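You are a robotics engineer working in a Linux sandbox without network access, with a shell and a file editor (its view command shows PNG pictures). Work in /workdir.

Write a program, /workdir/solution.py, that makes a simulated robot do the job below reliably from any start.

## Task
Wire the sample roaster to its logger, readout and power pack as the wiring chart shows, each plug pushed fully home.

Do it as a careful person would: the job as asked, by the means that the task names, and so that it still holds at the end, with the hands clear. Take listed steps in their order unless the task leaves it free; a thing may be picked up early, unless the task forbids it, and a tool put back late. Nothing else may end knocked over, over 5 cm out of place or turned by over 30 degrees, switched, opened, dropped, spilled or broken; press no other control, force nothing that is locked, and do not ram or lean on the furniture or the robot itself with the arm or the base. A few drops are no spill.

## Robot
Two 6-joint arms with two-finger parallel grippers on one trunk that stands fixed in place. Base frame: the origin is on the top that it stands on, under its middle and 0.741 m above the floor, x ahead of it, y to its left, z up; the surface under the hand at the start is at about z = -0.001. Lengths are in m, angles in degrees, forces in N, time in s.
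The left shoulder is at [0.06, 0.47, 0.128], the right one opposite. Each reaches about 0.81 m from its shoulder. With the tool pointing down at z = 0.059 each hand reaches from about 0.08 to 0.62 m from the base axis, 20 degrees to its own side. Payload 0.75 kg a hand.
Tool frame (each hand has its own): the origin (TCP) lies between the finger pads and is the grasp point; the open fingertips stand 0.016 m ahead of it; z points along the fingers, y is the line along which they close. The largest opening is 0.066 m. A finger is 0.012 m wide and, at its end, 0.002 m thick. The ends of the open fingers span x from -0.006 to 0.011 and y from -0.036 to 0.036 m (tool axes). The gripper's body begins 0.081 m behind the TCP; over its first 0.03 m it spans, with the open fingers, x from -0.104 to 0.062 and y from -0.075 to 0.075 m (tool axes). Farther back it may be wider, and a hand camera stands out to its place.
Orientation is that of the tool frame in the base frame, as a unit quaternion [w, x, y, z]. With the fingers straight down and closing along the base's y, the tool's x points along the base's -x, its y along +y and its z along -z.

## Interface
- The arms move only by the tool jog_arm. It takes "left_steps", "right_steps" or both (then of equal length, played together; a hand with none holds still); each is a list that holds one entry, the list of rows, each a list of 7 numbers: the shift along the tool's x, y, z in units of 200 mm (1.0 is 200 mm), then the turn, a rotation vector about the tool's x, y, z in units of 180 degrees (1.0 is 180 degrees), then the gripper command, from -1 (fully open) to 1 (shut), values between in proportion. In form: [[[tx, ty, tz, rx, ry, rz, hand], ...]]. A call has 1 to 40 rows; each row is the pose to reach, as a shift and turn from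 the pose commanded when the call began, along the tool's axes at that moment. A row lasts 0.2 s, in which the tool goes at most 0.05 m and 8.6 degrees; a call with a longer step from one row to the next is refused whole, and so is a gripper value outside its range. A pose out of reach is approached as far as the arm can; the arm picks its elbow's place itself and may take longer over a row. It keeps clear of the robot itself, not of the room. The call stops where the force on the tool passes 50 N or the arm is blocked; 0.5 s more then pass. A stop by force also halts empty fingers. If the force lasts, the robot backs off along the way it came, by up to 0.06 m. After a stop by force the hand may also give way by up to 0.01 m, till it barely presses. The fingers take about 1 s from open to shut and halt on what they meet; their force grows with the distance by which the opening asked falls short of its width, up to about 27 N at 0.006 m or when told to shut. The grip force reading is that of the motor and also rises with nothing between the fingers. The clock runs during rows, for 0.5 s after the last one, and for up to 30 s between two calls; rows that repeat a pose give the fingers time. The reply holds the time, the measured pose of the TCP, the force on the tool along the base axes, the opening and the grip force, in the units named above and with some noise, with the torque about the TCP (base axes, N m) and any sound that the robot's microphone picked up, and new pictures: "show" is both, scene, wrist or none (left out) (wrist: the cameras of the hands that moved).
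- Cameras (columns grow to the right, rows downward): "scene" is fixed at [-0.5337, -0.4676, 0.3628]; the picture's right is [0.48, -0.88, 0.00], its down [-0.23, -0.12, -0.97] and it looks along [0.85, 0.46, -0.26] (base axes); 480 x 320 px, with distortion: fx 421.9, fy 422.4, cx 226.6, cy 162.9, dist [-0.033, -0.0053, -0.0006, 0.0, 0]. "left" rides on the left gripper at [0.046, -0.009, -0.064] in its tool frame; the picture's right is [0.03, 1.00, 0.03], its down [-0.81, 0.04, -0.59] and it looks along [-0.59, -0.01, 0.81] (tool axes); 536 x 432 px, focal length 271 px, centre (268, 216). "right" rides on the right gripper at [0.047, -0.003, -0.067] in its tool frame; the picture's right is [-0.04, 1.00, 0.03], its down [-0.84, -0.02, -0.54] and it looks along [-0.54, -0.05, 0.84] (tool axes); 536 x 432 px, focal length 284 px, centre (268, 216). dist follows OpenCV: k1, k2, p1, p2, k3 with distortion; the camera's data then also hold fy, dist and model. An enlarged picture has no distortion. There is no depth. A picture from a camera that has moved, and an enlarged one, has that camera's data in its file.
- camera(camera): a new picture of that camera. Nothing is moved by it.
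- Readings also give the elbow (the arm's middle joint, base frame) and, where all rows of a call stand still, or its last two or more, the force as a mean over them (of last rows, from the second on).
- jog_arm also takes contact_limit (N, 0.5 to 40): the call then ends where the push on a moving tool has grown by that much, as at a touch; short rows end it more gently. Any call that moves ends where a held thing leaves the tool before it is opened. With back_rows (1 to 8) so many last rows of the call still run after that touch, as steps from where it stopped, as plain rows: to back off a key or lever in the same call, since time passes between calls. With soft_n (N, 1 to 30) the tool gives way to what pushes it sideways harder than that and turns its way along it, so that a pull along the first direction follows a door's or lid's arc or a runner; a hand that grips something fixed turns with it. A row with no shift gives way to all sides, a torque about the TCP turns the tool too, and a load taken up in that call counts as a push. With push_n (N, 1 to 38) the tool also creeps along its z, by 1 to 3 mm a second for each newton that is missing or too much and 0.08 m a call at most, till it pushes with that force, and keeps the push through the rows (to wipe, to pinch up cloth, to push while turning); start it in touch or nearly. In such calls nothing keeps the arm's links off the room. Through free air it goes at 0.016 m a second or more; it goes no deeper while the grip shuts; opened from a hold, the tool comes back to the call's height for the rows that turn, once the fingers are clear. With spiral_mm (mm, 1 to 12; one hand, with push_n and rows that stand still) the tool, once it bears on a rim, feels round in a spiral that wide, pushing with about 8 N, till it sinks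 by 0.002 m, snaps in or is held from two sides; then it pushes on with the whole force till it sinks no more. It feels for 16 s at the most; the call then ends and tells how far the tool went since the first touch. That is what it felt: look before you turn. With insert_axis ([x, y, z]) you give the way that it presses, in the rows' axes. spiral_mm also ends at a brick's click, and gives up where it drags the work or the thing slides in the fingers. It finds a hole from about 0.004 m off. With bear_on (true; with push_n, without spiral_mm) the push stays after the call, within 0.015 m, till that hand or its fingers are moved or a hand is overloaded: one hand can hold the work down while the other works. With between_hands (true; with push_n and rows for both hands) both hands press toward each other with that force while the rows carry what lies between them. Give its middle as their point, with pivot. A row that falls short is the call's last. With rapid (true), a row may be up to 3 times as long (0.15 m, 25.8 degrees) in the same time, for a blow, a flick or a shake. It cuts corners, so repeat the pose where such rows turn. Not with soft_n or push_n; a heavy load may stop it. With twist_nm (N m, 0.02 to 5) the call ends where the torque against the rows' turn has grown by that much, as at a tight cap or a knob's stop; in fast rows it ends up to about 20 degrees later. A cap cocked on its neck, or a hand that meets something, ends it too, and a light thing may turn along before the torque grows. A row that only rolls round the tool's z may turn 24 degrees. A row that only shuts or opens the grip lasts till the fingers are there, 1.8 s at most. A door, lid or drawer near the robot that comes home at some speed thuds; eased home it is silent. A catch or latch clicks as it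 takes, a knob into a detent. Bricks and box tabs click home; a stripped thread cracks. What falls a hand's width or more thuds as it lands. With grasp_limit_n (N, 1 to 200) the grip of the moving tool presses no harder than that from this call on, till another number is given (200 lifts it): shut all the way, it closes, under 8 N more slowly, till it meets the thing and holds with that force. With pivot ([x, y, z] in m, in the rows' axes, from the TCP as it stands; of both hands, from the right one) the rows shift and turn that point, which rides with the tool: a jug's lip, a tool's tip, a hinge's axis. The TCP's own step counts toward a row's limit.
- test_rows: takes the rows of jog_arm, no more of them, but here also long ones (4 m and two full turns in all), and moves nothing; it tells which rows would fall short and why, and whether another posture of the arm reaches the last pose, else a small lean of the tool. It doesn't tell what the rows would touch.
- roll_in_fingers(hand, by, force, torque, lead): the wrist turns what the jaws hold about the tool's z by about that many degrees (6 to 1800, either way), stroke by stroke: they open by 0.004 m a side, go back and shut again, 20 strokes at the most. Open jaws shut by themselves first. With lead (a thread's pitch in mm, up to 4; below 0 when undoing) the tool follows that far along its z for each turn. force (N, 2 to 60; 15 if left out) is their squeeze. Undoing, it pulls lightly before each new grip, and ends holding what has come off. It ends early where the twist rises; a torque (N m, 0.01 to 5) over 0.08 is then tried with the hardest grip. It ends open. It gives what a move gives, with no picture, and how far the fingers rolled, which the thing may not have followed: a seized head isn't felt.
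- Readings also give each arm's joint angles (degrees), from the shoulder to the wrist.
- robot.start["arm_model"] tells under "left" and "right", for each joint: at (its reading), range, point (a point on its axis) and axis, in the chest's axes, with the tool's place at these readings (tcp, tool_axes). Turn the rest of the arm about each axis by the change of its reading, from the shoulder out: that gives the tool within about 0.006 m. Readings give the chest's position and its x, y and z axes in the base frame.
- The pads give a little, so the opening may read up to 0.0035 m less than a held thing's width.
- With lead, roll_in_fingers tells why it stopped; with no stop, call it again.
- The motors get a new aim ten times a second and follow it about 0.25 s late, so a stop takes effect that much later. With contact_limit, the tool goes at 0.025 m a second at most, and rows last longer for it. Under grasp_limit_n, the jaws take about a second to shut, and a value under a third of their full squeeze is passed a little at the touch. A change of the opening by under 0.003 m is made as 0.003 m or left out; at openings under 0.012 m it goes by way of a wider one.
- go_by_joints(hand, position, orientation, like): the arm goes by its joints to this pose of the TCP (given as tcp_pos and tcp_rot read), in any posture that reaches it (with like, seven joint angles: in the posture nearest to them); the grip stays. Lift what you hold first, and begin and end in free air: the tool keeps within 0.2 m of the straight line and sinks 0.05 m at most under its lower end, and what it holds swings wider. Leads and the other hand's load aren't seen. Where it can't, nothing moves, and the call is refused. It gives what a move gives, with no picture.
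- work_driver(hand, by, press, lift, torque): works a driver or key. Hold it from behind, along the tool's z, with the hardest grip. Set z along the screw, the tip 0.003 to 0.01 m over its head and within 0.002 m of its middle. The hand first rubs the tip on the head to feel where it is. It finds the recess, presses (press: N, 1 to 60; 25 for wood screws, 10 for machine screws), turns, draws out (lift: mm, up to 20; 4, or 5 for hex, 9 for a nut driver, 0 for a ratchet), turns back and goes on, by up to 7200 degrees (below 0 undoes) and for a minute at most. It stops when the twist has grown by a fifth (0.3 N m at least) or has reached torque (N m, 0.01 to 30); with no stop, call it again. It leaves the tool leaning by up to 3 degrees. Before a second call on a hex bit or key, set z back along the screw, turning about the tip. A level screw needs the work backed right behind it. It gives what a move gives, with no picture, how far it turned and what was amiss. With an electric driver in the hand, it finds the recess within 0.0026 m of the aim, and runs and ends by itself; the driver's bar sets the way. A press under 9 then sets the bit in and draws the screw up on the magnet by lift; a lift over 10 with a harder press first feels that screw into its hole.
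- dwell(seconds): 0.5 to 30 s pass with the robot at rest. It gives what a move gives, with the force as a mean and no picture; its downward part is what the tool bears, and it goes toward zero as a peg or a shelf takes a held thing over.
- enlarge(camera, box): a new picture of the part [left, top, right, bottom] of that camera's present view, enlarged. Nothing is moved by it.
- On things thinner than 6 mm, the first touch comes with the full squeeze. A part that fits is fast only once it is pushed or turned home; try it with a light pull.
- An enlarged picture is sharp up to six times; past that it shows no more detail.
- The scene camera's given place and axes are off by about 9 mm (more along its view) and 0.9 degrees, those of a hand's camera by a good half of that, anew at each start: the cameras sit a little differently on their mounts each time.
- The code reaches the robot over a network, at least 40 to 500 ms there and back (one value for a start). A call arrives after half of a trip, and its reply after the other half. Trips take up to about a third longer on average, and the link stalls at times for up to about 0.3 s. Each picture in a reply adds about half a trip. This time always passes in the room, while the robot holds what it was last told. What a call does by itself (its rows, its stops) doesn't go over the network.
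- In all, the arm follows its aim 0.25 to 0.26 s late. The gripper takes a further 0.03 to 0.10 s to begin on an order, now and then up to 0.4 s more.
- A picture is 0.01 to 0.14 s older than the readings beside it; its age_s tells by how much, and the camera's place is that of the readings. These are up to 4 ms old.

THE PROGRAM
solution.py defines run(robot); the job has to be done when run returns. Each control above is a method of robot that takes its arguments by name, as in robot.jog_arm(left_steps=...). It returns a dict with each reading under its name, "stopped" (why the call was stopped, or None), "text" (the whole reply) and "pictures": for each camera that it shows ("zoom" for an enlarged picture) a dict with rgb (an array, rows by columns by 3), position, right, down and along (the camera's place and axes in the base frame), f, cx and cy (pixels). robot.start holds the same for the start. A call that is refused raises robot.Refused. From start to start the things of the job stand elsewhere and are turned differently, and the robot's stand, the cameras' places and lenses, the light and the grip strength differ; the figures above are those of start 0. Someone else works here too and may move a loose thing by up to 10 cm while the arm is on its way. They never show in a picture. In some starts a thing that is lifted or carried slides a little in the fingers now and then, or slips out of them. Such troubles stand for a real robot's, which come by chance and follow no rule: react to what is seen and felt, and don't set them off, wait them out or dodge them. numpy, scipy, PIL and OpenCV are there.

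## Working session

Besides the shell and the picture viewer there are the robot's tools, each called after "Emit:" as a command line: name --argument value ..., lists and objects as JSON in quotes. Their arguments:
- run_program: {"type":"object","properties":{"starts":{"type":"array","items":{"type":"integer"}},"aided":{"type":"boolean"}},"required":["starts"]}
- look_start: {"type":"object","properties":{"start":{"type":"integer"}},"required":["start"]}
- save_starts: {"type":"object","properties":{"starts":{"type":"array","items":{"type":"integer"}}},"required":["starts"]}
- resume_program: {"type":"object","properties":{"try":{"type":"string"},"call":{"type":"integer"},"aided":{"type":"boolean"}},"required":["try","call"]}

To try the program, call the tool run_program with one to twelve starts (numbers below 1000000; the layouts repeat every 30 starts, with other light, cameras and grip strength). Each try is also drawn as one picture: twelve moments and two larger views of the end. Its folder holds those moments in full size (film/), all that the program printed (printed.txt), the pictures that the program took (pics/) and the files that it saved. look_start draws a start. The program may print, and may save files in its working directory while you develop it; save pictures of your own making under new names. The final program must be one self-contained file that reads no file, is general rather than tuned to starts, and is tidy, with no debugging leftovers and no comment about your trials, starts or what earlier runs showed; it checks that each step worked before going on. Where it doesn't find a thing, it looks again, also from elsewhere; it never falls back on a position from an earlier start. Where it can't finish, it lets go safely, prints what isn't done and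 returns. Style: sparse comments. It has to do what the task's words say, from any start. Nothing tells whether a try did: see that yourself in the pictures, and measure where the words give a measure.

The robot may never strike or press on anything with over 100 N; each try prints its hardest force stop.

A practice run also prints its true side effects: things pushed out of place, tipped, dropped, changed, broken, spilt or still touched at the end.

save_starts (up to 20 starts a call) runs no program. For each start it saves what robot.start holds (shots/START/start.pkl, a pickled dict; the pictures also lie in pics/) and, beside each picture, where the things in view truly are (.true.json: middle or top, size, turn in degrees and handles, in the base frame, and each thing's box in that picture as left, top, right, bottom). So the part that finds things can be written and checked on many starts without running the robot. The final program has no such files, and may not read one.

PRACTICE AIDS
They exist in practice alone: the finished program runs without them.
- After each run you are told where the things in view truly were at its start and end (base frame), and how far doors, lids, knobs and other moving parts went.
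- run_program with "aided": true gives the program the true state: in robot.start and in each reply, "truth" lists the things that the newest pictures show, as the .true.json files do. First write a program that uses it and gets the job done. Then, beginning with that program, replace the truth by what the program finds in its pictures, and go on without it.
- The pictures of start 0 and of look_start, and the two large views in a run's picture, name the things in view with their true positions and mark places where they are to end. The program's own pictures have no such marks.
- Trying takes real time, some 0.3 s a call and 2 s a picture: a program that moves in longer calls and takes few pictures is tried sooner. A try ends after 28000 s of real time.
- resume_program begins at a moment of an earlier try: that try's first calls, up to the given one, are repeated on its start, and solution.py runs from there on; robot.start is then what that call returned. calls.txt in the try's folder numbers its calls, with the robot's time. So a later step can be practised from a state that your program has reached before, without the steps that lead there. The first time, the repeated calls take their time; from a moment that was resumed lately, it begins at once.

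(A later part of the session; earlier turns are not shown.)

```bash
cd /workdir && cat dev/p7_job.py | head -340
```

```text
# ---------------------------------------------------------------- planning

STRADDLE = 0.025
LEAD_LENGTH = 0.38
# The fingers' ends and the room between them, with a margin; y is in parts of half the opening.
JAWS = np.array([(x, y, FINGERTIP[2] - up) for up in np.arange(0, 0.04, 0.003) for y in np.linspace(-1.35, 1.35, 23)
                 for x in np.arange(-0.004 - 0.44 * up, 0.0105 + 0.26 * up, 0.0015)])
SPOT = patch(-0.03, 0.035, -0.025, 0.025, 0.002)
SPINE = patch(-0.022, 0.012, -0.004, 0.004)


def grip_pose(lean, shift, reverse=False):
    """The tool in the frame of the plug that it holds."""
    tool = tool_pose((0, 0, 0), 180 * reverse, lean)
    return shifted(tool, [shift, 0, 0.0008] - apply(tool, FINGERTIP))


def roll_in_hand(held):
    return np.arctan2(-held[1, 2], held[1, 1])


def wrapped(angle, middle=0):
    return middle + (angle - middle + 180) % 360 - 180


def swing(arm, held, start, goal):
    """By how many degrees the held plug turns about the vertical between two joint postures."""
    headings = [heading(arm.tool(q)[:3, :3] @ held[:3, 0]) for q in np.linspace(start, goal, 9)]
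    return wrapped(np.diff(headings)).sum()


class Planner:
    """Chooses the order, the grips and the places."""

    def __init__(self, work, bench):
        self.work, self.bench = work, bench
        self.visits, self.tried = [], []
        for colour in COLOURS:
            left, right = self.sockets(colour, False)
            left.winding, right.winding = 110, -110

    def sockets(self, colour, *filled):
        return [socket for socket in self.work.sockets if socket.colour == colour and socket.filled in filled]

    def tip(self, socket):
        return np.array([(BODY[0] + PIN_LENGTH[socket.kind]) * self.work.scale, 0, 0])

    def aim(self, socket, held, place):
        """The tool's pose with the tip of the held plug at that place in the socket's frame."""
        roll = roll_in_hand(held)
        held = rolled(held, -np.pi * np.round(roll / np.pi) if socket.kind == 'usb' else -roll)
        return socket.frame @ pose(place=place - self.tip(socket)) @ inverse(held)

    def can_seat(self, arm, held, socket, margin=0.003, reserve=4):
        far, home = (self.aim(socket, held, [depth, 0, 0]) for depth in (-0.024, PIN_LENGTH[socket.kind] + margin))
        return (abs(home[2, 1]) < 0.6 and -0.1 < home[:3, 2] @ self.work.ahead < 0.75
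                and arm.solve(far, reserve) is not None and self.work.admits(arm, home, STRADDLE, 0.001, reserve))

    def winding(self, frame, socket):
        """The plug's heading from straight ahead, counted the way round that leaves no loop in its lead."""
        return wrapped(heading(frame[:3, 0]) - self.work.yaw, np.clip(socket.winding, -170, 170))

    def turns_right(self, arm, start, held, socket, tool, winding=0):
        """Whether the wrist turns the plug the right way round between a posture and a pose of that winding."""
        goal = arm.solve(tool)
        now = self.winding(arm.tool(start) @ held, socket)
        return goal is not None and abs(now + swing(arm, held, start, goal) - winding) < 90

    def can_carry(self, arm, start, held, socket):
        return self.turns_right(arm, start, held, socket, self.aim(socket, held, [-0.024, 0, 0]))

    def seating_grips(self, socket):
        grips = itertools.product(self.work.arms, [grip_pose(lean, -0.003) for lean in range(10, 45, 5)])
        return [(arm, grip) for arm, grip in grips if self.can_seat(arm, inverse(grip), socket)]

    def arm_for(self, socket):
        able = [arm for arm, _ in self.seating_grips(socket)]
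        return max(self.work.arms, key=lambda arm: able.count(arm) - norm(arm.points[0] - socket.place))

    def course(self, plug, socket):
        """Roughly how the plug's lead will run once the plug is in the socket."""
        mates = [other.frame for other in self.bench.loose(plug.colour) if other is not plug]
        seated = [apply(each.frame, [[-0.02, 0, 0], [-0.2, 0, 0]]) for each in self.sockets(plug.colour, True)]
        ends = seated + [apply(frame, [[-0.02, 0, 0], [-0.12, 0, 0]]) for frame in mates + [plug.frame]]
        controls = np.r_[apply(socket.frame, [[-0.02, 0, 0], [-0.2, 0, 0]]), ends[0][::-1]]
        t = np.linspace(0, 1, 40)
        return np.c_[(1 - t) ** 3, 3 * t * (1 - t) ** 2, 3 * t ** 2 * (1 - t), t ** 3] @ controls

    def next_pair(self):
        """The lead nearest to the instruments first, unless it would then lie on other loose plugs.

        A lead's outer socket comes before its inner one, which draws the lead out from among the others.
        """
        work, pairs = self.work, []
        for plug in self.bench.plugs:
            sockets = self.sockets(plug.colour, False)
            if not sockets:
                continue
            x, y, _ = work.local([each.place for each in self.bench.loose(plug.colour)]).T
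            on_left = work.local(plug.place)[1] > y.mean() if len(y) > 1 else plug.frame[1, 0] > 0
            socket = sockets[0 if on_left else -1]
            outer = max(sockets, key=lambda each: abs(work.local(each.place)[1] - work.row[:, 1].mean()))
            course = self.course(plug, socket)
            risk = sum(np.exp(-(norm((course - other.place)[:, :2]).min() / 0.04) ** 2)
                       for other in self.bench.plugs if other.colour != plug.colour)
            early = socket is not outer and outer.setbacks < 2
            pairs.append((-x.max() + 0.15 * risk + 0.05 * (socket.setbacks + len(sockets)) + 0.5 * early, plug, socket))
        if not pairs:
            self.bench.mistakes, self.bench.recent = [], []
            raise Trouble('no plug is found for the sockets that are left')
        return min(pairs, key=lambda pair: pair[0])[1:]

    def hindrance(self, tool, opening, colour, own_width):
        """How much of the room that the fingers need is taken up by leads."""
        points = JAWS * [1, opening / 2, 1]
        height = np.interp(self.work.local(tool[:3, 3])[0], [-0.12, -0.06], [0.014, 0.03])
        points = points[apply(tool, points)[:, 2] < self.work.level + height]
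        own, others = self.bench.marks_at(apply(tool, points), colour)
        return np.mean(others | own & (np.abs(points[:, 1]) > own_width / 2 + 0.005)) if len(points) else 0.0

    def visit(self, plug):
        """Counts a go at this plug. Returns how many were made before while it lay here."""
        self.visits.append((plug.colour, plug.place))
        return sum(colour == plug.colour and norm(place - plug.place) < 0.02 for colour, place in self.visits) - 1

    def exposed(self, plug):
        """Whether any cords beside the plug lie flat on the bench, where the fingertips pass over them."""
        return (self.bench.clutter(plug.upright(), SPINE, plug.colour) < 0.02
                and all(norm(other.place - plug.place) > 0.04 for other in self.bench.plugs if other is not plug)
                and all(norm(socket.place - plug.place) > 0.11 for socket in self.work.sockets if socket.filled))

    def gripping(self, plug, socket, tolerance):
        """The best arm and grip, by preference one that also suits the socket; None if there is none."""
        tried = [choice for colour, place, choice in self.tried
                 if colour == plug.colour and norm(place - plug.place) < 0.02]
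        options, favourite = [], self.arm_for(socket)
        margin, winding = 0.004 + 0.002 * min(len(tried), 3), self.winding(plug.frame, socket)
        tolerance, weight = (0.25, 2.5) if self.exposed(plug) and not tried else (tolerance, 10)
        for choice in itertools.product(self.work.arms, (30, 25, 35, 20, 40, 15, 10, 0, -15, -25),
                                        (0, -0.004, 0.003, -0.008, 0.008), (False, True)):
            arm, lean, shift, reverse = choice
            grip = grip_pose(lean, shift, reverse)
            tool = plug.upright() @ grip
            hindrance = self.hindrance(tool, STRADDLE, plug.colour, 2 * BODY[1])
            if hindrance > tolerance or tool[2, 0] < -0.72 or not all(
                    self.work.admits(arm, shifted(tool, up * UP), STRADDLE, margin, 3) for up in (0, 0.04)):
                continue
            q, held, detour = arm.solve(tool), inverse(tool) @ plug.frame, 0
            if reverse or not self.can_seat(arm, held, socket) or not self.can_carry(arm, q, held, socket):
                halfway = level_pose(plug.place + 0.04 * UP, self.work.yaw + winding / 2) @ grip
                detour = 1 if self.turns_right(arm, q, held, socket, halfway, winding / 2) else 1.7
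            again = sum((arm is other[0]) * (0.2 + 0.2 * (abs(lean - other[1]) < 8)) + 0.2 * (shift == other[2])
                        for other in tried)
            options.append((weight * hindrance + abs(lean - 27) / 80 + abs(shift) * 25 + 0.05 * (arm is not favourite)
                            + detour + 0.2 * reverse + again, choice, hindrance))
        if not options:
            return None
        cost, choice, hindrance = min(options, key=lambda option: option[0])
        log('grip', round(cost, 2), choice[0].name, *choice[1:], 'winding', round(winding), 'hind', round(hindrance, 3))
        self.tried.append((plug.colour, plug.place, choice))
        return choice[0], grip_pose(*choice[1:])

    def within_cord(self, place, origin, colour, length):
        """Whether a point of a lead that is plugged in at its other end can be taken from origin to that place."""
        return all(norm(place - socket.place) < max(length, norm(origin - socket.place) - 0.01)
                   for socket in self.sockets(colour, True))

    def spot_cost(self, spot, origin, socket):
        """What speaks against leaving the socket's plug there."""
        place = spot[:3, 3]
        x, y, _ = self.work.local(place)
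        if x > -0.06 or y > self.work.row[0, 1] or not self.within_cord(place, origin, socket.colour, 0.24):
            return np.inf
        return 0.2 * norm(place - socket.place) + 3 * self.bench.clutter(spot, SPOT, socket.colour)

    def within_grasp(self, spot, arm, grip):
        return all(self.work.admits(arm, spot @ level_pose(lift * UP, turned) @ grip, STRADDLE, 0.008)
                   for turned, lift in ((20, 0.05), (-20, 0.05), (0, 0)))

    def resting_pose(self, arm, held, socket):
        """Where to lay the held plug so that it can be taken to its socket: the tool's pose and the plug's."""
        work, now, roll = self.work, arm.tool() @ held, roll_in_hand(held)
        square = rolled(held, -roll)
        square = rolled(square, np.pi * (square[2, 2] > 0))
        tilts = [0]
        if socket.kind == 'usb' and abs(np.sin(roll)) > 0.4:
            tilts = sorted((0.8, -0.8), key=lambda tilt: round(abs(np.sin(roll + tilt)), 1), reverse=socket.lays % 2)
        spots, yaw = [], self.winding(now, socket)
        for x, y in patch(-0.28, -0.08, -0.24, 0.24, 0.025)[:, :2] + [0, work.local(now[:3, 3])[1]]:
            place = apply(work.fronts, [x, y, work.level + BODY[2] * work.scale])
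            for winding in yaw * np.array([1, 0.6, 0.3, 0]):
                spot = level_pose(place, work.yaw + winding)
                cost = self.spot_cost(spot, now[:3, 3], socket) + 0.5 * norm(place - now[:3, 3])
                if cost < np.inf:
                    spots.append((cost + abs(winding) / 2000, spot, winding))
        seating = self.seating_grips(socket)

        def ready(spot):
            return any(self.within_grasp(spot, other, grip)
                       and self.can_carry(other, other.solve(spot @ grip), inverse(grip), socket)
                       for other, grip in seating)

        def reachable(spot):
            return any(self.within_grasp(spot, other, grip_pose(0, 0)) for other in work.arms)

        for suits, urge in ((ready, 0), (reachable, 1)):
            spots.sort(key=lambda entry: entry[0] + urge * (abs(entry[2]) / 300 + norm(entry[1][:3, 3] - socket.place)))
            for (_, spot, winding), tilt in itertools.product(spots, tilts):
                tool = shifted(rolled(spot, tilt), (0.014 if tilt else 0.002) * UP) @ inverse(square)
                if (work.admits(arm, tool, STRADDLE, 0.01) and self.turns_right(arm, arm.q, held, socket, tool, winding)
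                        and suits(spot)):
                    log('  spot', suits.__name__, round(yaw), round(winding), tilt)
                    return tool, spot
        raise Trouble(f'there is no free spot for the {socket.colour} plug')

    def snare(self, plug):
        """How far along the plug's cord it runs under a lead that it would be hooked with if it were lifted."""
        own, distance = [socket.place for socket in self.sockets(plug.colour, True, False)], 0.0
        cord = self.bench.trace(plug, 0.16)
        for colour in COLOURS:
            apart = np.array([socket.place[1] - place[1] for socket in self.sockets(colour, True, False) for place in own])
            if apart.min() > 0.06 or apart.max() < -0.06:
                for number, frame in enumerate(cord, 1):
                    if self.bench.marks_at(apply(frame, patch(-0.003, 0.004, -0.001, 0.001)), colour)[0].mean() > 0.3:
                        distance = max(distance, 0.005 * number)
        return distance

    def towing(self, plug, socket, beyond=0.0):
        """An arm, where it takes the plug's cord, where it pulls it to and where the plug will be; or None.

        beyond: how far along the cord the place lies that the plug has to get past.
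        """
        work, options, holds = self.work, [], {}
        for number, frame in list(enumerate(self.bench.trace(plug, 0.25)))[1 + round(beyond / 0.005)::2]:
            hold, tail = frame[:3, 3], 0.017 + 0.005 * number
            for aside, length in itertools.product(range(-90, 91, 30), (0.04, 0.06, 0.09, 0.12, 0.16, 0.21)):
                pull = length * turn(UP * np.radians(aside)) @ unit((hold - plug.place) * [1, 1, 0])
                chord = (hold + pull - plug.place) * [1, 1, 0]
                moved = norm(chord) - tail
                if moved < 0.025 or not self.within_cord(hold + pull, hold, plug.colour, 0.32 - tail):
                    continue
                spot = level_pose(plug.place + moved * unit(chord), heading(-chord))
                track = self.bench.clutter(level_pose(hold, heading(pull)), patch(0, length, -0.008, 0.008, 0.002),
                                           plug.colour)
                short = max(beyond + 0.07 - moved, 0) if beyond else 0
                options.append((self.spot_cost(spot, plug.place, socket) + tail + 0.3 * length + abs(aside) / 2000
                                + 0.3 * track + 5 * short, number, pull, spot))
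            holds[number] = []
            for lean, reverse in itertools.product((5, 18, -10, 30, -22), (False, True)):
                tool = frame @ grip_pose(lean, 0, reverse)
                tool = shifted(tool, (work.level - apply(tool, FINGER[0])[:, 2].min()) * UP)
                if self.hindrance(tool, 0.02, plug.colour, 2 * CORD_RADIUS) < 0.003:
                    holds[number] += [(arm, tool) for arm in work.arms
                                      if all(work.admits(arm, shifted(tool, up * UP), 0.02, 0.004) for up in (0, 0.04))]
            holds[number].sort(key=lambda entry: norm(entry[0].points[0] - hold))
        grips = [(arm, grip_pose(lean, 0, reverse)) for arm in work.arms for lean in (0, 25) for reverse in (0, 1)]
        for cost, number, pull, spot in sorted(options, key=lambda option: option[0]):
            for arm, tool in holds[number] if cost < np.inf else []:
                end = shifted(tool, pull + 0.012 * UP)
                way = shifted(end, -pull / 2), end, shifted(end, 0.04 * UP)
                if (all(work.admits(arm, each, STRADDLE, 0.008) for each in way)
                        and abs(arm.solve(end)[5] - arm.solve(tool)[5]) < np.pi
                        and any(self.within_grasp(spot, *grip) for grip in grips)):
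                    log('tow', round(cost, 2), number, arm.name, pull.round(3), 'beyond', beyond)
                    return arm, tool, end, spot
        return None

    def raking(self, plug):
        """An arm and where the heels of its fingertips get behind a plug that lies by the instruments; or None."""
        work, heel = self.work, FINGER[0][1]
        if work.local(plug.place)[0] < -0.05:
            return None
        top = apply(plug.frame, CORNERS * BODY * self.work.scale)[:, 2].max()
        arms = sorted(work.arms, key=lambda arm: norm(arm.points[0] - plug.place))
        for beyond, aside, arm, lean in itertools.product(np.arange(0.018, -0.008, -0.002), (0, -20, 20), arms,
                                                          (24, 30, 18)):
            tool = tool_pose((0, 0, 0), work.yaw + aside * arm.side, lean)
            place = np.r_[(plug.place + beyond * work.ahead)[:2], top - (0.007 if beyond > 0.011 else 0.004)]
            tool = shifted(tool, place - apply(tool, heel))
            end = shifted(tool, -(0.05 + max(beyond - 0.01, 0)) * work.ahead)
            if all(work.admits(arm, each, 0.012, 0.002) for each in (tool, shifted(tool, 0.03 * UP), end)):
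                log('rake', round(beyond, 3), aside, arm.name, lean)
                return arm, tool, end
        return None


class Mouth:
    """Where a socket's mouth is felt to be, relative to where it was seen along this ray."""

    FUNNEL = 0.002

    def __init__(self, ray):
        draws = np.random.default_rng(0).normal(size=(3000, 4))
        self.places = 0.0014 * draws[:, 3:] * ray + 0.0006 * draws[:, :3]
        self.weights = np.ones(len(draws))

    def best(self):
        near = norm(self.places[:300, None, 1:] - self.places[:, 1:]) < 0.001
        return np.average(self.places, axis=0, weights=self.weights * near[(near @ self.weights).argmax()])

    def missed(self, tip):
        depth, off = (tip - self.places)[:, 0], norm((tip - self.places)[:, 1:])
        self.weights *= 0.03 + np.exp(-((depth - np.maximum(self.FUNNEL - off, 0)) / 0.0008) ** 2)
        self.weights *= np.interp(off, [0.0008, 0.0016], [0.2, 1])


# ---------------------------------------------------------------- the job

class Wiring:
    def __init__(self, work, bench):
        self.work, self.bench, self.plan = work, bench, Planner(work, bench)
        self.held = None

    def descend(self, arm, tool, opening):
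        self.work.travel(arm, shifted(tool, 0.03 * UP), opening)
        arm.run_up(shifted(tool, 0.014 * UP), -0.016 * UP, 1)
        arm.run_up(tool, -0.026 * UP)
        log('  down', (tool[:3, :3].T @ (arm.tool() - tool)[:3, 3] * 1000).round(1))

    def take(self, plug, arm, grip):
        work, views = self.work, []
        for height in (0.04, 0.014):
            hover = shifted(plug.upright() @ grip, height * UP)
            if views:
                arm.opening = STRADDLE
                arm.run_up(hover, -0.024 * UP, 1)
            else:
                work.travel(arm, hover, 0.032)
            views.append(arm.look(plug.place, 0.07))
            frame, share = fit_plug(views, plug.frame, work.scale, (0.003, 0.003, 0.002, 0.1, 0.1, 0.06),
                                    either_way(x=0.003) + either_way(roll=np.pi / 2)[:1] + either_way(roll=0.7))
            log('  hover', ((frame - plug.frame)[:3, 3] * 1000).round(1), frame[2, :3].round(2), round(share, 2), 'z', round((frame[2, 3] - work.level) * 1000, 1))
            keep('hover', views[-1:], plug=frame, scale=work.scale, first=plug.frame)
            tool = Plug(plug.colour, frame).upright() @ grip
            if share < 0.5 or not work.admits(arm, tool, STRADDLE, 0.0001, 0):
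                raise Trouble(f'the {plug.colour} plug does not lie as it seemed to')
            plug.frame = frame
        arm.run_up(tool, -0.028 * UP)
```

```bash
cd /workdir && cat dev/p7_job.py | tail -n +341
```

```text
        miss = apply(arm.tool(), FINGERTIP) - apply(tool, FINGERTIP)
        log('  miss', (miss @ plug.upright()[:3, :3] * 1000).round(1))
        if norm(miss) > 0.004:
            raise Trouble(f'the fingers do not get down beside the {plug.colour} plug')
        arm.set_fingers(0)
        held = inverse(arm.tool()) @ plug.frame
        held[1, 3] = 0
        width, roll = arm.width / work.scale, (roll_in_hand(held) + np.pi / 2) % np.pi - np.pi / 2
        log('  shut', round(width * 1000, 1), 'roll', round(roll, 2))
        if not 2 * BODY[2] - 0.0035 < width < 2 * BODY[1] + (0.0035 if 0.15 < abs(roll) < 1.3 else 0.0007):
            raise Trouble(f'the fingers do not hold the {plug.colour} plug alone')
        # The width tells whether the plug is held by its narrow sides, by its broad ones or by two edges.
        if width > 2 * BODY[1] + 0.0003:
            self.held = rolled(held, np.sign(roll) * np.clip(abs(roll), 0.2, 1) - roll)
        else:
            self.held = rolled(held, np.pi / 2 * (width < 2 * BODY[2] + 0.0005) - roll)
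        self.bench.plugs.remove(plug)
        nose = patch(0, 0.035, -0.009, 0.009)
        if self.bench.clutter(plug.upright(), nose, plug.colour) > 0.02 or work.local(apply(frame, nose))[:, 0].max() > 0:
            drawn = shifted(tool, 0.003 * UP - 0.035 * unit(frame[:3, 0] * [1, 1, 0]))
            if work.admits(arm, drawn, arm.width, 0.002, 0):
                arm.go(drawn, step=0.01)

    def see_held(self, arm, least=0.7):
        """Measures how the plug sits in the fingers."""
        if arm.width < 0.008:
            raise Trouble('the plug has slipped out')
        view = arm.look(apply(arm.tool() @ self.held, [0.005, 0, 0]), 0.058)
        spread = 0.003, 0.0025, 0.0025, 0.06 + 0.12 * abs(np.sin(2 * roll_in_hand(self.held))), 0.15, 0.15
        variants = either_way(pitch=0.35, x=0.006, z=0.004, yaw=0.35) + either_way(x=0.012, roll=0.55)
        frame, share = fit_plug([view], view.tool @ self.held, self.work.scale, spread, variants, 0.004)
        held = inverse(view.tool) @ frame
        log('  held', (held[:3, 3] * 1000).round(1), np.degrees(turn_vector(self.held[:3, :3].T @ held[:3, :3])).round(1), round(share, 2))
        keep('held', [view], plug=frame, scale=self.work.scale, first=view.tool @ self.held)
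        if share < least:
            raise Trouble('the plug does not sit well in the fingers')
        self.held = held

    def carry(self, arm, goal, back):
        """Turns the plug early on its way, so that the slack of its lead goes away from the instruments."""
        work, start, ways = self.work, arm.tool(), []
        for height, away in ((0.075, back), (0.085, 0.15), (0.1, -1)):
            first, last = work.raised(arm, start, height, away), work.raised(arm, goal, height, away)
            turned = work.raised(arm, pose(goal[:3, :3], (0.7 * first + 0.3 * last)[:3, 3]), height, away)
            lifted, above = work.raised(arm, start, 0.045, -1), work.raised(arm, goal, height, -1)
            ways += [[lifted, first, *middle, last, above, goal] for middle in ([turned], [])]
        work.take_way(arm, ways, arm.width, 0.025)

    def let_go(self, arm):
        self.held = None
        arm.set_fingers(STRADDLE, 2)
        tool = arm.tool()
        ways = [[self.work.raised(arm, shifted(tool, 0.04 * way), 0, -1)] for way in (unit(UP - tool[:3, 2]), UP)]
        self.work.take_way(arm, ways, STRADDLE, 0.015)

    def lay_down(self, arm, socket):
        tool, spot = self.plan.resting_pose(arm, self.held, socket)
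        log('lay down', spot[:3, 3], round(heading(spot[:3, 0])))
        self.carry(arm, tool, 0.07)
        self.bench.plugs.append(Plug(socket.colour, spot))
        socket.winding = self.plan.winding(spot, socket)
        socket.lays += 1
        self.let_go(arm)

    def tow(self, plug, socket, arm, tool, end, spot):
        """Draws a plug by its cord out from under other leads."""
        socket.tows += 1
        self.descend(arm, tool, 0.02)
        keep('tow', [arm.look(apply(tool, FINGERTIP), 0.07)])
        arm.set_fingers(0)
        log('  cord', round(arm.width * 1000, 1))
        if not 0.0005 < arm.width < 0.009:
            raise Trouble(f'the fingers do not hold the {plug.colour} cord alone')
        arm.go(shifted(tool, 0.008 * UP), end, step=0.012, contact_limit=30)
        plug.frame = spot
        self.let_go(arm)

    def rake(self, plug, socket, arm, tool, end):
        self.descend(arm, tool, 0.012)
        arm.go(end, step=0.008)
        plug.frame = shifted(plug.frame, -0.025 * self.work.ahead)
        arm.go(self.work.raised(arm, end, 0.06, -1), step=0.015)

    def tip_in(self, arm, socket):
        return apply(inverse(socket.frame) @ arm.tool() @ self.held, self.plan.tip(socket))

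    def press(self, arm, socket, force, point, by):
        """One push toward the socket. False once the arm's force limit is reached."""
        report = arm.press(socket.frame[:3, 0], force, point, by)
        if 'snap' in report or 'pop' in report:
            socket.snapped = report.rfind('snap') > report.rfind('pop')
        return 'passed its limit' not in report

    def push(self, arm, socket, mouth):
        """Presses the held plug in as long as its pin finds the way. True if it is in."""
        pin, force = PIN_LENGTH[socket.kind] * self.work.scale, 10
        point = apply(self.held, self.plan.tip(socket))
        while force < 42 and not socket.snapped:
            depth, *off = self.tip_in(arm, socket) - mouth
            entered = depth > Mouth.FUNNEL + 0.0015
            if norm(off) > 0.0025 + 0.0015 * entered or not entered and (force > 18 or force > 10 and depth < 0.0012):
                return False
            more = self.press(arm, socket, force, point, np.clip(pin - depth, 0.001, 0.004) if entered else 0.002)
            log('    press', force, (self.tip_in(arm, socket) * 1000).round(1), '*' * socket.snapped)
            progress = self.tip_in(arm, socket)[0] - mouth[0] - depth
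            force += 7.5 * (progress < 0.0025 or socket.snapped)
            if not more or depth + progress > pin + 0.0025:
                break
        if socket.snapped:
            # The catch sounds a little short of home.
            self.press(arm, socket, np.clip(force, 23, 38), point, 0.002)
            log('    home', force, (self.tip_in(arm, socket) * 1000).round(1), '*' * socket.snapped)
            return True
        self.see_held(arm, 0.5)
        return self.tip_in(arm, socket)[0] > Mouth.FUNNEL + 0.002

    def insert(self, arm, socket):
        # The camera sits off the hand's middle; from this place it sees the mouth between the fingers.
        ready, run = np.array([-0.022, 0.8 * arm.mount[1, 3], -0.005]), 0.016 * socket.frame[:3, 0]
        self.carry(arm, self.plan.aim(socket, self.held, ready), 0.1)
        socket.snapped, socket.gap, socket.winding = False, 0.0, 0.0
        for _ in range(3):
            self.see_held(arm)
            view = arm.look(socket.place, 0.04)
            sight = socket.sight(view)
            keep('mouth', [view])
            log('  sight', None if sight is None else (apply(inverse(socket.frame), sight) * 1000).round(2), round(socket.match, 2))
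            if sight is not None:
                socket.frame[:3, 3] = sight
            if not self.plan.can_seat(arm, self.held, socket, 0, 0):
                raise Trouble('the plug has slid too far in the fingers')
            mouth = Mouth(-unit(apply(inverse(socket.frame), view.place)))
            arm.run_up(self.plan.aim(socket, self.held, [-0.007, 0, 0]), run, 1)
            for _ in range(3):
                best = mouth.best()
                for depth, trust in ((-0.004, 0.6), (0.0016, 0)):
                    arm.run_up(self.plan.aim(socket, self.held, best + [depth, 0, 0]), run, trust)
                    log('    advance' if depth > 0 else '    before', (self.tip_in(arm, socket) * 1000).round(1), 'for', *(best * 1000).round(1))
                if arm.width < 0.008:
                    raise Trouble('the plug has slipped out')
                if self.push(arm, socket, best):
                    socket.filled = True
                    return
                mouth.missed(self.tip_in(arm, socket))
            arm.go(shifted(arm.tool(), -run), self.plan.aim(socket, self.held, ready), step=0.006)
        raise Trouble(f'the {socket.colour} plug does not go in')

    def see_seat(self, socket):
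        """The frame of the socket's plug and how far it stands off the front: None if hidden, infinite if out."""
        work, arm = self.work, self.plan.arm_for(socket)
        nose = np.array([BODY[0] * work.scale, 0, 0])
        home = socket.frame @ pose(place=-nose)
        variants = [np.r_[x, -nose[0] * yaw, 0, turn_vector(turn(yaw * UP) @ turn([roll, 0, 0]))] for yaw, roll, x
                    in itertools.product((0, 0.2, -0.2), (0, np.pi / 2, 0.8, -0.8), (0, -0.003, -0.007))][1:]
        for dip, aside in ((55, 0), (48, -18), (58, 18)):
            if work.face(socket.place - 0.01 * work.ahead, arm, (dip, 45, 68, 80), (0.14, 0.17), aside) is None:
                continue
            view = work.busy.look(apply(socket.frame, [-0.012, 0, 0.004]), 0.075)
            if socket.sight(view) is not None:
                keep('empty', [view])
                return home, np.inf
            place = socket.sight_by_label(view)
            log('  label', None if place is None else (apply(inverse(socket.frame), place) * 1000).round(2), round(socket.match, 2))
            if place is None: keep('nolabel', [view])
            if place is not None:
                frame, share = fit_plug([view], shifted(home, place - socket.place), work.scale,
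                                        (0.003, 0.001, 0.001, 0.15, 0.08, 0.08), variants, 0.003)
                front = view.onto(view.project(apply(frame, nose)), place, UP)
                gap = (place - front) @ work.ahead
                log('  gap', socket.colour, work.sockets.index(socket), round(gap * 1000, 2), round(share, 2), work.busy.name, 'tilt', np.degrees(frame[2, 0]).round(1), round(heading(frame[:3, 0]) - work.yaw, 1))
                keep('seated', [view], plug=frame, scale=work.scale, socket=work.sockets.index(socket), frame=socket.frame.copy())
                if share > 0.65:
                    return shifted(frame, front - apply(frame, nose)), gap
        return home, None

    def grasp_seated(self, socket, frame, shift, sink=0.0):
        """Shuts the fingers on a plug in its socket, so far ahead of its middle. Returns the arm."""
        arm = self.plan.arm_for(socket)
        frame = level_pose(apply(frame, [shift, 0, 0]) - sink * UP, heading(frame[:3, 0]))
        for lean in (30, 25, 35, 20, 15, 10):
            tool = frame @ grip_pose(lean, 0)
            if all(self.work.admits(arm, shifted(tool, up * UP), STRADDLE, 0.001, 2) for up in (0.012, 0.05)):
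                self.descend(arm, tool, STRADDLE)
                arm.set_fingers(0)
                log('  regrip', shift, round(arm.width * 1000, 1))
                return arm
        raise Trouble(f'no hand can get at the {socket.colour} plug in its socket')

    def push_again(self, socket, frame, from_behind):
        """Pushes a plug that stands proud, held by its body or with the fingers shut behind the body."""
        shift, sink = (-BODY[0] * self.work.scale - 0.0075, 0.0035) if from_behind else (-0.005, 0.002)
        arm = self.grasp_seated(socket, frame, shift, sink)
        holds = arm.width > (0.002 if from_behind else 0.008)
        for force in (14, 23, 31, 38) if holds else ():
            snapped = socket.snapped
            more = self.press(arm, socket, force, FINGER[0][0], 0.002)
            log('    shove', force, (apply(inverse(frame) @ arm.tool(), FINGERTIP) * 1000).round(1), socket.snapped)
            if not more or snapped and force > 30:
                break
        self.let_go(arm)
        return holds

    def unplug(self, socket, frame):
        log('unplug')
        arm = self.grasp_seated(socket, frame, -0.003)
        self.held = inverse(arm.tool()) @ frame
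        arm.go(shifted(arm.tool(), -0.035 * self.work.ahead), step=0.005)
        self.see_held(arm, 0.5)
        socket.filled = False
        self.lay_down(arm, socket)

    def make_sure(self, socket):
        """Checks that the socket's plug is home. One that stands proud is pushed there, or else taken out again."""
        pushes = 0
        for look in range(4):
            frame, gap = self.see_seat(socket)
            socket.filled = gap != np.inf
            if gap is None:
                socket.home = socket.snapped and pushes > 0
            else:
                socket.snapped = socket.snapped and gap < 0.003
                allowed = max(0.0009 + 0.0005 * min(pushes, 2), socket.gap + 0.0004)
                socket.home = (socket.snapped or pushes > 0) and gap < allowed
                socket.gap = gap if socket.home and pushes else socket.gap
            if socket.home or not socket.filled:
                return
            if look < 3:
                pushes += self.push_again(socket, frame, socket.snapped == (look == 1))
        self.unplug(socket, frame)

    def fetch(self, plug, socket, arm, grip):
        plan = self.plan
        self.take(plug, arm, grip)
        if (grip[0, 0] < 0 and plan.can_seat(arm, self.held, socket, 0.0005, 1)
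                and plan.can_carry(arm, arm.q, self.held, socket)):
            self.insert(arm, socket)
            self.let_go(arm)
            self.make_sure(socket)
        else:
            self.lay_down(arm, socket)

    def serve(self, plug, socket):
        """One go at getting this plug into this socket, or at least to a better place."""
        plan = self.plan
        plug = self.bench.inspect(plug, plan.arm_for(socket), (0, -25, 25)[socket.setbacks % 3])
        socket.winding = plan.winding(plug.frame, socket)
        visits = plan.visit(plug)
        means = [(lambda: plan.gripping(plug, socket, 0.006), self.fetch),
                 (lambda: plan.raking(plug), self.rake),
                 (lambda: plan.towing(plug, socket), self.tow),
                 (lambda: plan.gripping(plug, socket, 0.03 * visits), self.fetch)]
        first = max(visits % 5 - 1, 0)
        means = means[first:] + means[:first]
        snare = plan.snare(plug)
        if snare: log('  snare', snare)
        if snare and plan.sockets(plug.colour, True) and socket.tows < 3:
            means.insert(0, (lambda: plan.towing(plug, socket, snare), self.tow))
        for choose, act in means:
            choice = choose()
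            if choice:
                self.bench.recent = []
                for other in self.work.sockets:
                    other.home = False
                return act(plug, socket, *choice)
        raise Trouble(f'no hand can get at the {plug.colour} plug')

    def recover(self, socket):
        """Lays down what the hand still holds, and lifts the hand clear."""
        work, arm = self.work, self.work.busy
        if self.held is not None:
            self.bench.lost_at[socket.colour] = arm.tool()[:3, 3]
            if arm.width > 0.001:
                with contextlib.suppress(Trouble):
                    arm.go(work.raised(arm, arm.tool(), 0, 0.07), step=0.008)
                with contextlib.suppress(Trouble):
                    return self.lay_down(arm, socket)
                log('!! no lay down')
                with contextlib.suppress(Trouble):
                    arm.go(shifted(arm.tool(), (0.03 - work.local(arm.tool()[:3, 3])[2]) * UP), step=0.012)
        if arm and (arm.opening == 0 or work.local(arm.tool()[:3, 3])[2] < 0.07):
            with contextlib.suppress(Trouble):
                self.let_go(arm)

    def take_stock(self, moved):
        """Looks for the other plug of the lead that was last moved, and for any plug that is not known."""
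        for plug in self.bench.loose(moved):
            if not any(top.shows(plug.place, 0.03) for top in self.bench.recent):
                for socket in self.plan.sockets(moved, True):
                    arrow = (socket.place - plug.place) * [1, 1, 0]
                    plug.frame = shifted(plug.frame, max(norm(arrow) - LEAD_LENGTH, 0) * unit(arrow))
                self.bench.look_down(plug.place)
        for colour in COLOURS:
            useful = any(self.plan.sockets(plug.colour, False) for plug in self.bench.plugs)
            self.bench.search(colour, 3 if useful else 30)

    def wire(self):
        sockets, moved = self.work.sockets, None
        for _ in range(80):
            socket = min((each for each in sockets if not each.home), key=lambda each: each.setbacks, default=None)
            if socket is None:
                break
            try:
                if all(each.filled for each in sockets):
                    self.make_sure(socket)
                else:
                    self.take_stock(moved)
                    plug, socket = self.plan.next_pair()
                    moved = plug.colour
                    log('== next', plug.colour, sockets.index(socket))
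                    self.serve(plug, socket)
            except (Trouble, ValueError, IndexError, cv2.error) as trouble:
                log('!! trouble', trouble if isinstance(trouble, Trouble) else 'CRASH ' + traceback.format_exc())
                socket.setbacks += 1
                self.recover(socket)
        log('RESULT', ''.join('+' if s.home else '?' if s.filled else '-' for s in sockets))
        with contextlib.suppress(Trouble):
            self.work.retire()
        for number, socket in enumerate(sockets, 1):
            if not socket.home:
                state = 'is not known to be fully home' if socket.filled else 'is not plugged in'
                print(f'Not done: the {socket.colour} plug for socket {number} from the left {state}.')


def run(robot):
    try:
        work, views = survey([Arm(robot, name) for name in ('left', 'right')])
    except Trouble as trouble:
        print(f'Nothing is wired: {trouble}.')
        return
    Wiring(work, Bench(work, views)).wire()
```

```bash
cd /workdir && cat dev/p4_plugs.py dev/p6_bench.py
```

```text
# ---------------------------------------------------------------- plugs and leads

# A plug's frame lies in the middle of its body, with x toward the tip.
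BODY = np.array([0.01416, 0.008, 0.00616])
ROUNDING = 0.0016
PIN_LENGTH = {'jack': 0.013, 'barrel': 0.009, 'usb': 0.009}
CORNERS = np.array(list(itertools.product((-1, 1), repeat=3)), float)
RELIEF = np.array([[-0.014, 0.0035], [-0.024, 0.0025]])


def outline(view, frame, scale):
    """Points on the plug's skeleton (its frame) that make up its silhouette, their radii and outward normals."""
    corners = CORNERS * (BODY - ROUNDING)
    pixels = view.project(apply(frame, corners * scale))
    hull = cv2.convexHull(pixels.astype(np.float32), returnPoints=False).ravel()
    per_metre = scale * view.f / ((frame[:3, 3] - view.place) @ view.pose[:3, 2])
    root, end = view.project(apply(frame, np.outer(RELIEF[:, 0], [scale, 0, 0])))
    back = unit(end - root)
    across = np.array([-back[1], back[0]])
    result = []
    for a, b in zip(hull, np.roll(hull, -1)):
        along = unit(pixels[b] - pixels[a])
        normal = np.array([along[1], -along[0]])
        normal *= np.sign(normal @ (pixels[a] - pixels.mean(0)))
        for part in np.linspace(0.02, 0.98, 2 + int(norm(pixels[b] - pixels[a]) / per_metre / 0.0009)):
            off = pixels[a] + part * (pixels[b] - pixels[a]) + normal * ROUNDING * per_metre - root
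            if abs(off @ across) > 0.0043 * per_metre or off @ back < -0.002 * per_metre:
                result.append((*(corners[a] + part * (corners[b] - corners[a])), ROUNDING, *normal))
    for part, side in itertools.product(np.linspace(0.1, 0.95, 8), (1, -1)):
        x, radius = RELIEF[0] + part * (RELIEF[1] - RELIEF[0])
        place = root + part * (end - root) + side * across * radius * per_metre
        if cv2.pointPolygonTest(pixels[hull].astype(np.float32), tuple(place), True) < -0.002 * per_metre:
            result.append((x, 0, 0, radius, *(side * across)))
    result = np.array(result)
    return result[:, :3], result[:, 3], result[:, 4:], per_metre


def outline_pixels(view, frame, scale, points, radii, normals):
    places = apply(frame, points * scale)
    return view.project(places) + normals * (radii * scale * view.f / ((places - view.place) @ view.pose[:3, 2]))[:, None]


def plug_likeness(view, frame, scale, free):
    """For each pixel, how much more its colour is found within the expected silhouette than round it."""
    *edge, per_metre = outline(view, frame, scale)
    body = np.zeros(free.shape, np.uint8)
    cv2.fillConvexPoly(body, cv2.convexHull(outline_pixels(view, frame, scale, *edge).astype(np.int32)), 1)
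    depth = (cv2.distanceTransform(body, cv2.DIST_L2, 3) - cv2.distanceTransform(1 - body, cv2.DIST_L2, 3)) / per_metre
    red, green, blue = cv2.split(np.log(cv2.GaussianBlur(view.rgb, (0, 0), 0.7) + np.float32(12)))
    bins = [np.clip(value, 0, 47).astype(int) for value in
            (24 + (red - green) * 13, 24 + (blue - green) * 10, (np.maximum(green, np.maximum(red, blue)) - 2.6) * 15)]
    inside, outside = np.zeros((2, 48, 48, 48))
    for counts, region in ((inside, (depth > 0.0008) & (free > 0)), (outside, (depth < -0.001) & (depth > -0.012))):
        np.add.at(counts, tuple(value[region] for value in bins), 1 / max(region.sum(), 1))
    inside, outside = ndimage.gaussian_filter(inside, (1, 1, 1.8)), ndimage.gaussian_filter(outside, 0.6)
    return (inside / (inside + outside + 2e-6))[tuple(bins)].astype(np.float32)


def find_edges(view, likeness, free, frame, scale, reach):
    """Where the silhouette truly runs, within reach of where the frame puts it."""
    points, radii, normals, per_metre = outline(view, frame, scale)
    pixels = outline_pixels(view, frame, scale, points, radii, normals)
    step = 0.0001
    across = np.arange(-reach - 0.0012, reach + 0.00125, step) * per_metre
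    grid = pixels[:, None] + normals[:, None] * across[:, None]
    strips = [grid + normals[:, None, ::-1] * [1, -1] * shift * per_metre for shift in np.linspace(-4e-4, 4e-4, 5)]
    colour, like = (np.mean([sample(image, strip) for strip in strips], axis=0) for image in (view.rgb, likeness))
    contrast = norm(ndimage.gaussian_filter1d(colour, max(1.2, 0.8 / per_metre / step), axis=1, order=1))
    like = ndimage.uniform_filter1d(like, 9, axis=1)
    fall = np.maximum(np.roll(like, 6, 1) - np.roll(like, -6, 1), 0)
    score = (contrast / (contrast.max(1, keepdims=True) + 0.5) * (fall + 0.1))[:, 12:-12]
    best, each = score.argmax(1), np.arange(len(points))
    peak = np.maximum(score - 0.7 * score.max(1, keepdims=True), 1e-9) * (np.abs(np.arange(score.shape[1]) - best[:, None]) < 4)
    found = pixels + normals * (peak @ across[12:-12] / peak.sum(1))[:, None]
    visible = sample(free, (pixels - normals * 0.0012 * per_metre)[None])[0] > 0
    # An edge with one strong hue on both sides lies between two faces of the plug.
    within, beyond = (np.diff(np.log(colour[each, best + 12 + shift] + 12)) for shift in (-8, 10))
    inner = (norm(within) > 0.6) & (norm(beyond) > 0.85 * norm(within)) & ((unit(within) * unit(beyond)).sum(1) > 0.97)
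    strength = score[each, best] * np.where(inner, 0.1, 1)
    return points[visible], radii[visible], normals[visible], found[visible], strength[visible], per_metre


def fit_outline(views, frame, variant, scale, spread, reach):
    frees = [view.clear(0) for view in views]

    def model(values):
        change = values * spread
        return frame @ pose(turn(change[3:]), change[:3]) @ variant

    def misses(values):
        trial = model(values)
        return np.concatenate([((outline_pixels(view, trial, scale, *edge[:3]) - edge[3]) * edge[2]).sum(1) / edge[5]
                               for view, edge in zip(views, edges)])

    values = np.zeros(6)
    for count, part in enumerate((1, 1, 0.6, 0.4, 0.2, 0.1)):
        if min(apply(inverse(view.pose), model(values)[:3, 3])[2] for view in views) < 0.045:
            return frame, 0.0
        if count % 2 == 0:
            likes = [plug_likeness(view, model(values), scale, free) for view, free in zip(views, frees)]
        within = max(reach * part, 0.0008)
        edges = [find_edges(*each, model(values), scale, within) for each in zip(views, likes, frees)]
        strength = np.concatenate([edge[4] for edge in edges])
        if len(strength) < 15:
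            return frame, 0.0
        miss, change = misses(values), np.zeros(6)
        slope = np.array([(misses(values + 1e-3 * axis) - miss) / 1e-3 for axis in np.eye(6)]).T
        for tolerance in within * np.array([1, 0.6, 0.4, 0.3, 0.3, 0.3]):
            weight = np.minimum(strength, 0.5) / (1 + ((miss + slope @ change) / tolerance) ** 2) / (0.4 * within) ** 2
            change = -np.linalg.solve(slope.T * weight @ slope + np.eye(6), slope.T @ (weight * miss) + values)
        values = values + change
    return model(values), float(np.mean((np.abs(misses(values)) < 0.0004) & (strength > 0.12)))


def fit_plug(views, frame, scale, spread, variants, reach=0.005):
    """Fits the plug's silhouette. Returns its frame and the share of the silhouette that fits.

    spread: how far shift and turn may be off. variants: other shifts and turns to begin from.
    """
    best = frame, -1
    for variant in [np.zeros(6), *variants]:
        fit = fit_outline(views, frame, pose(turn(variant[3:]), variant[:3]), scale, np.array(spread), reach)
        if fit[1] > best[1] + 0.06:
            best = fit
        if best[1] > 0.88:
            break
    return best


def either_way(**amounts):
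    """Variants for fit_plug that differ from its frame in one respect each."""
    axes = dict(zip(('x', 'y', 'z', 'roll', 'pitch', 'yaw'), np.eye(6)))
    return [sign * amount * axes[name] for name, amount in amounts.items() for sign in (1, -1)]


class Top:
    """The bench as one view shows it, from above: a millimetre a cell, rows along x and columns along y."""

    def __init__(self, view, level, white, fronts):
        self.view, self.level = view, level
        self.corner = np.r_[np.round(view.place[:2] - 0.3, 3), level]
        self.places = self.corner + np.dstack([*np.mgrid[:600, :600], np.zeros((600, 600))]) / 1000
        pixels, arrow = view.project(self.places), self.places - view.place
        free = cv2.erode(view.clear(), disc(2), borderValue=0)
        in_view = np.uint8((sample(free, pixels) > 0) & (-arrow[..., 2] > 0.55 * norm(arrow)))
        self.room = cv2.distanceTransform(np.pad(in_view, 1), cv2.DIST_L2, 3)[1:-1, 1:-1] / 1000
        self.bench = (apply(inverse(fronts), self.places)[..., 0] < -0.002) & (norm(self.places[..., :2]) > MAST_FOOT)
        self.seen = (in_view > 0) & self.bench
        rgb = sample(cv2.GaussianBlur(view.rgb, (0, 0), 0.6), pixels) * self.seen[..., None].astype(np.float32)
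        fill = cv2.blur(rgb, (61, 61)) / (cv2.blur(np.float32(self.seen), (61, 61)) + 1e-4)[..., None]
        ground = cv2.medianBlur(np.where(self.seen[..., None], rgb, fill).astype(np.uint8), 55)
        red, green, blue = cv2.split(np.log((rgb + 15) / (ground + np.float32(15))))
        hue, saturation, value = cv2.split(cv2.cvtColor(np.float32(rgb / white), cv2.COLOR_RGB2HSV))
        glare = (rgb[..., :2].min(2) > 240) & (green > 0.1)
        self.leads = dict(zip(COLOURS, self.seen & (value > 35) & np.array([
            ((hue < 18) | (hue > 335)) & (saturation > 0.37) & (red - green > 0.23),
            (hue > 30) & (hue < 74) & ((saturation > 0.45) | (saturation > 0.3) & (green - blue > 0.15))
            & (green + 0.4 * np.maximum(green - blue - 0.3, 0) > 0.22) | glare & (blue < 0.33) & (rgb[..., 2] < 200),
            (hue > 85) & (hue < 175) & (saturation > 0.26) & (green - red > 0.25),
            (hue > 195) & (hue < 260) & (saturation > 0.36) & (blue - red > 0.4),
            (saturation < 0.3) & ((green > 0.22) | glare) & (blue > 0.33)])))

    def shows(self, places, margin):
        cells = np.clip(np.round((places - self.corner)[..., :2] * 1000).astype(int), 0, 599)
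        return self.room[cells[..., 0], cells[..., 1]] > margin

    def plugs(self, colour):
        """Rough frames of the plugs of this colour, each with how well its shape agrees."""
        mask = self.leads[colour].astype(np.uint8)
        others = np.any([self.leads[other] for other in COLOURS if other != colour], axis=0).astype(np.uint8)
        mask |= cv2.morphologyEx(mask, cv2.MORPH_CLOSE, disc(4)) & cv2.dilate(others, disc(1))
        thick = cv2.morphologyEx(cv2.morphologyEx(mask, cv2.MORPH_CLOSE, disc(1)), cv2.MORPH_OPEN, disc(4))
        bulky = cv2.dilate(cv2.erode(mask, disc(14)), disc(18))
        signed = np.pad(np.float32(2.0 * mask - 1) * self.seen, 50)
        found = []
        for column, row in cv2.connectedComponentsWithStats(thick)[3][1:].astype(int):
            middle, trials = self.places[row, column], []
            for yaw in range(0, 360, 8):
                frame, shape = level_pose(middle, yaw), np.zeros((81, 81), np.uint8)
                for part in (CORNERS * (BODY - 0.0005), CORNERS * [0.008, 0.0018, 0.001] - [0.021, 0, 0]):
                    cells = (self.view.onto(self.view.project(apply(frame, part)), middle, UP) - middle) * 1000 + 40
                    cv2.fillConvexPoly(shape, cv2.convexHull(np.round(cells[:, 1::-1]).astype(np.int32)), 1)
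                template = np.float32(1.5 * shape - 0.5 * cv2.dilate(shape, disc(4)))
                match = cv2.matchTemplate(signed[row:row + 101, column:column + 101], template, cv2.TM_CCORR)
                shift = np.array(np.unravel_index(match.argmax(), match.shape)) - 10
                trials.append((match.max() / np.abs(template).sum(), yaw, *shift))
            score, yaw, x, y = max(trials)
            if score > 0.45 and not bulky[row, column]:
                found.append((score, level_pose(middle + [x / 1000, y / 1000, 0], yaw)))
        return found


def paper_colour(views, chart):
    """The colour that white has in these views."""
    sheet, seen = mosaic(views, plane_grid(chart, 0.1, -0.1, 0.07, -0.07, 0.002))
    colours = sheet[seen & (sheet.max(2) < 252)]
    if len(colours) < 100:
        return np.ones(3)
    colours = colours[colours.min(1) >= np.median(colours.min(1))]
    return np.median(colours / colours.mean(1, keepdims=True), axis=0)


# ---------------------------------------------------------------- what lies on the bench

CORD_RADIUS = 0.0022


def rolled(frame, angle):
    return frame @ pose(turn([angle, 0, 0]))


def patch(rear, front, right, left, step=0.001):
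    x, y = np.mgrid[rear:front + step / 2:step, right:left + step / 2:step].reshape(2, -1)
    return np.c_[x, y, np.zeros_like(x)]


FOOTPRINT = patch(-0.012, 0.012, -0.007, 0.007)


class Plug:
    def __init__(self, colour, frame):
        self.colour, self.frame = colour, frame

    @property
    def place(self):
        return self.frame[:3, 3]

    def upright(self):
        """The frame for gripping: y across the two sides that stand steepest, and not far from level."""
        roll = np.arctan2(self.frame[2, 1], self.frame[2, 2])
        return rolled(self.frame, np.clip((roll + np.pi / 4) % (np.pi / 2) - np.pi / 4, -0.2, 0.2) - roll)


class Bench:
    """The loose plugs, and a map of the leads' colours with a millimetre a cell, as last seen."""

    CORNER = np.array([-0.6, -1.0])

    def __init__(self, work, views):
        self.work, self.plugs, self.mistakes = work, [], []
        self.marks = np.zeros((1800, 2000), np.uint8)
        self.recent, self.lost_at = [], {}
        for view in views:
            self.note(view)

    def marks_at(self, places, colour):
        """Which of the places the lead of this colour takes up, and which the other leads."""
        cells = np.round((places[..., :2] - self.CORNER) * 1000).astype(int)
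        marks = self.marks[cells[..., 0], cells[..., 1]]
        own = marks == COLOURS.index(colour) + 1
        return own, (marks > 0) & ~own

    def clutter(self, frame, area, colour):
        return self.marks_at(apply(frame, area), colour)[1].mean()

    def loose(self, colour):
        return [plug for plug in self.plugs if plug.colour == colour]

    def trace(self, plug, length):
        """Frames 5 mm apart along the plug's cord, with x toward the plug."""
        line = patch(-0.014, -0.002, -0.001, 0.001)
        flanks = np.r_[line + [0, 0.007, 0], line - [0, 0.007, 0]]
        frames = [level_pose(apply(plug.frame, [-0.017, 0, 0]), heading(plug.frame[:3, 0]))]
        sure = 0
        while len(frames) * 0.005 <= length and len(frames) < sure + 5:
            trials = []
            for bend in (0, -7, 7, -15, 15, -25, 25, -38, 38):
                frame = frames[-1] @ level_pose((0, 0, 0), bend)
                on, beside = (self.marks_at(apply(frame, area), plug.colour)[0].mean() for area in (line, flanks))
                trials.append((on - beside - abs(bend) / 200, frame))
            merit, frame = max(trials, key=lambda trial: trial[0])
            frames[-1:] = frame, shifted(frame, -0.005 * frame[:3, 0])
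            if merit > 0.35:
                sure = len(frames) - 1
        return frames[:sure]

    def note(self, view):
        work = self.work
        top = Top(view, work.level + BODY[2], work.white[view.arm], work.fronts)
        row, column = np.round((top.corner[:2] - self.CORNER) * 1000).astype(int)
        marks = self.marks[row:row + 600, column:column + 600]
        marks[top.seen] = 0
        for number, colour in enumerate(COLOURS):
            marks[top.leads[colour]] = number + 1
        expected = [plug for plug in self.plugs if top.shows(plug.place, 0.03)]
        self.plugs = [plug for plug in self.plugs if plug not in expected]
        seated = [(socket.colour, view.onto(view.project(socket.place - BODY[0] * work.ahead), top.corner, UP))
                  for socket in work.sockets if socket.filled]
        for colour in COLOURS:
            for _, frame in sorted(top.plugs(colour), key=lambda found: -found[0]):
                known = seated + self.mistakes + [(plug.colour, plug.place) for plug in self.plugs]
                if not top.shows(frame[:3, 3], 0.014) or any(
                        other == colour and norm(place - frame[:3, 3]) < 0.016 for other, place in known):
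                    continue
                both = [Plug(colour, frame @ level_pose((0, 0, 0), flip)) for flip in (0, 180)]
                cords = [len(self.trace(plug, 0.03)) for plug in both]
                if max(cords) >= 3:
                    self.plugs.append(both[np.argmax(cords)])
        for plug in expected:
            if all(norm(other.place - plug.place) > 0.025 for other in self.loose(plug.colour)):
                if self.marks_at(apply(plug.frame, FOOTPRINT), plug.colour)[0].mean() > 0.45:
                    self.plugs.append(plug)
                else:
                    self.lost_at[plug.colour] = plug.place
        self.recent.append(top)
        keep('top', [view], plugs=[(p.colour, p.frame) for p in self.plugs])

    def look_down(self, place, arm=None, aside=0):
        """Looks at a place from above. Returns the arm that did, or None."""
        work = self.work
        arm = arm or (work.busy if abs(place[1]) < 0.15 else None) or work.arms[0 if place[1] > 0 else 1]
        arm = work.face(place, arm, (82, 72, 95, 108, 62), (0.22, 0.18), aside)
        if arm:
            self.note(arm.look())
        return arm

    def search(self, colour, looks):
        """Follows the lead of this colour over the bench until its loose plugs are known."""
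        work = self.work
        ends = [socket for socket in work.sockets if socket.colour == colour]
        places = apply(work.fronts, patch(-0.575, -0.025, -0.8, 0.8, 0.05)) + (work.level + BODY[2]) * UP
        places = places[(places[:, 0] > -0.06) & (np.abs(places[:, 1]) < np.where(places[:, 0] < 0.15, 0.38, 0.6))]
        for _ in range(looks):
            for top in self.recent:
                places = places[~top.shows(places, 0.04)]
            if len(self.loose(colour)) >= sum(not socket.filled for socket in ends) or not len(places):
                return
            seated = [socket.place for socket in ends if socket.filled]
            hints = seated + [self.lost_at.get(colour, [0.25, 0, 0])]
            lead = np.concatenate([top.places[::2, ::2][top.leads[colour][::2, ::2]] for top in self.recent] + [hints])
            along = np.minimum(norm(lead - seated[0]), 0.35) if seated else 0
            place = places[np.exp(along / 0.06 - norm(places[:, None] - lead) / 0.02).sum(1).argmax()]
            log('search', colour, place)
            places = places[norm(places - place) > 0]
            self.look_down(place)

    def inspect(self, plug, arm, aside):
        """Looks closely at where the plug was last seen, and returns it as it lies now."""
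        for _ in range(3):
            arm = self.look_down(plug.place, arm, aside)
            near = [other for other in self.loose(plug.colour) if norm(other.place - plug.place) < 0.12]
            if not arm or not near:
                self.plugs = [other for other in self.plugs if other is not plug]
                raise Trouble(f'the {plug.colour} plug is no longer where it was')
            before, plug = plug, min(near, key=lambda other: norm(other.place - plug.place))
            if norm(plug.place - before.place) < 0.03:
                break
        view = arm.look(plug.place, 0.08)
        toward = apply(inverse(plug.frame), view.place)
        variants = either_way(y=0.002) + either_way(roll=np.pi / 2)[:1]
        variants += [np.r_[unit(toward) * height, 0, 0, 0] for height in (0.012, 0.026)]
        frame, share = fit_plug([view], plug.frame, self.work.scale, (0.004, 0.004, 0.0015, 0.1, 0.1, 0.12), variants)
        log('inspect', plug.colour, frame[:3, 3], round(heading(frame[:3, 0])), round(share, 2), 'd', self.work.local(frame[:3, 3])[::2].round(3))
        keep('inspect', [view], plug=frame, scale=self.work.scale, first=plug.frame)
        if share < 0.4:
            self.plugs.remove(plug)
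            self.mistakes.append((plug.colour, plug.place))
            raise Trouble(f'what looked like a {plug.colour} plug is none')
        plug.frame = frame
        return plug
```

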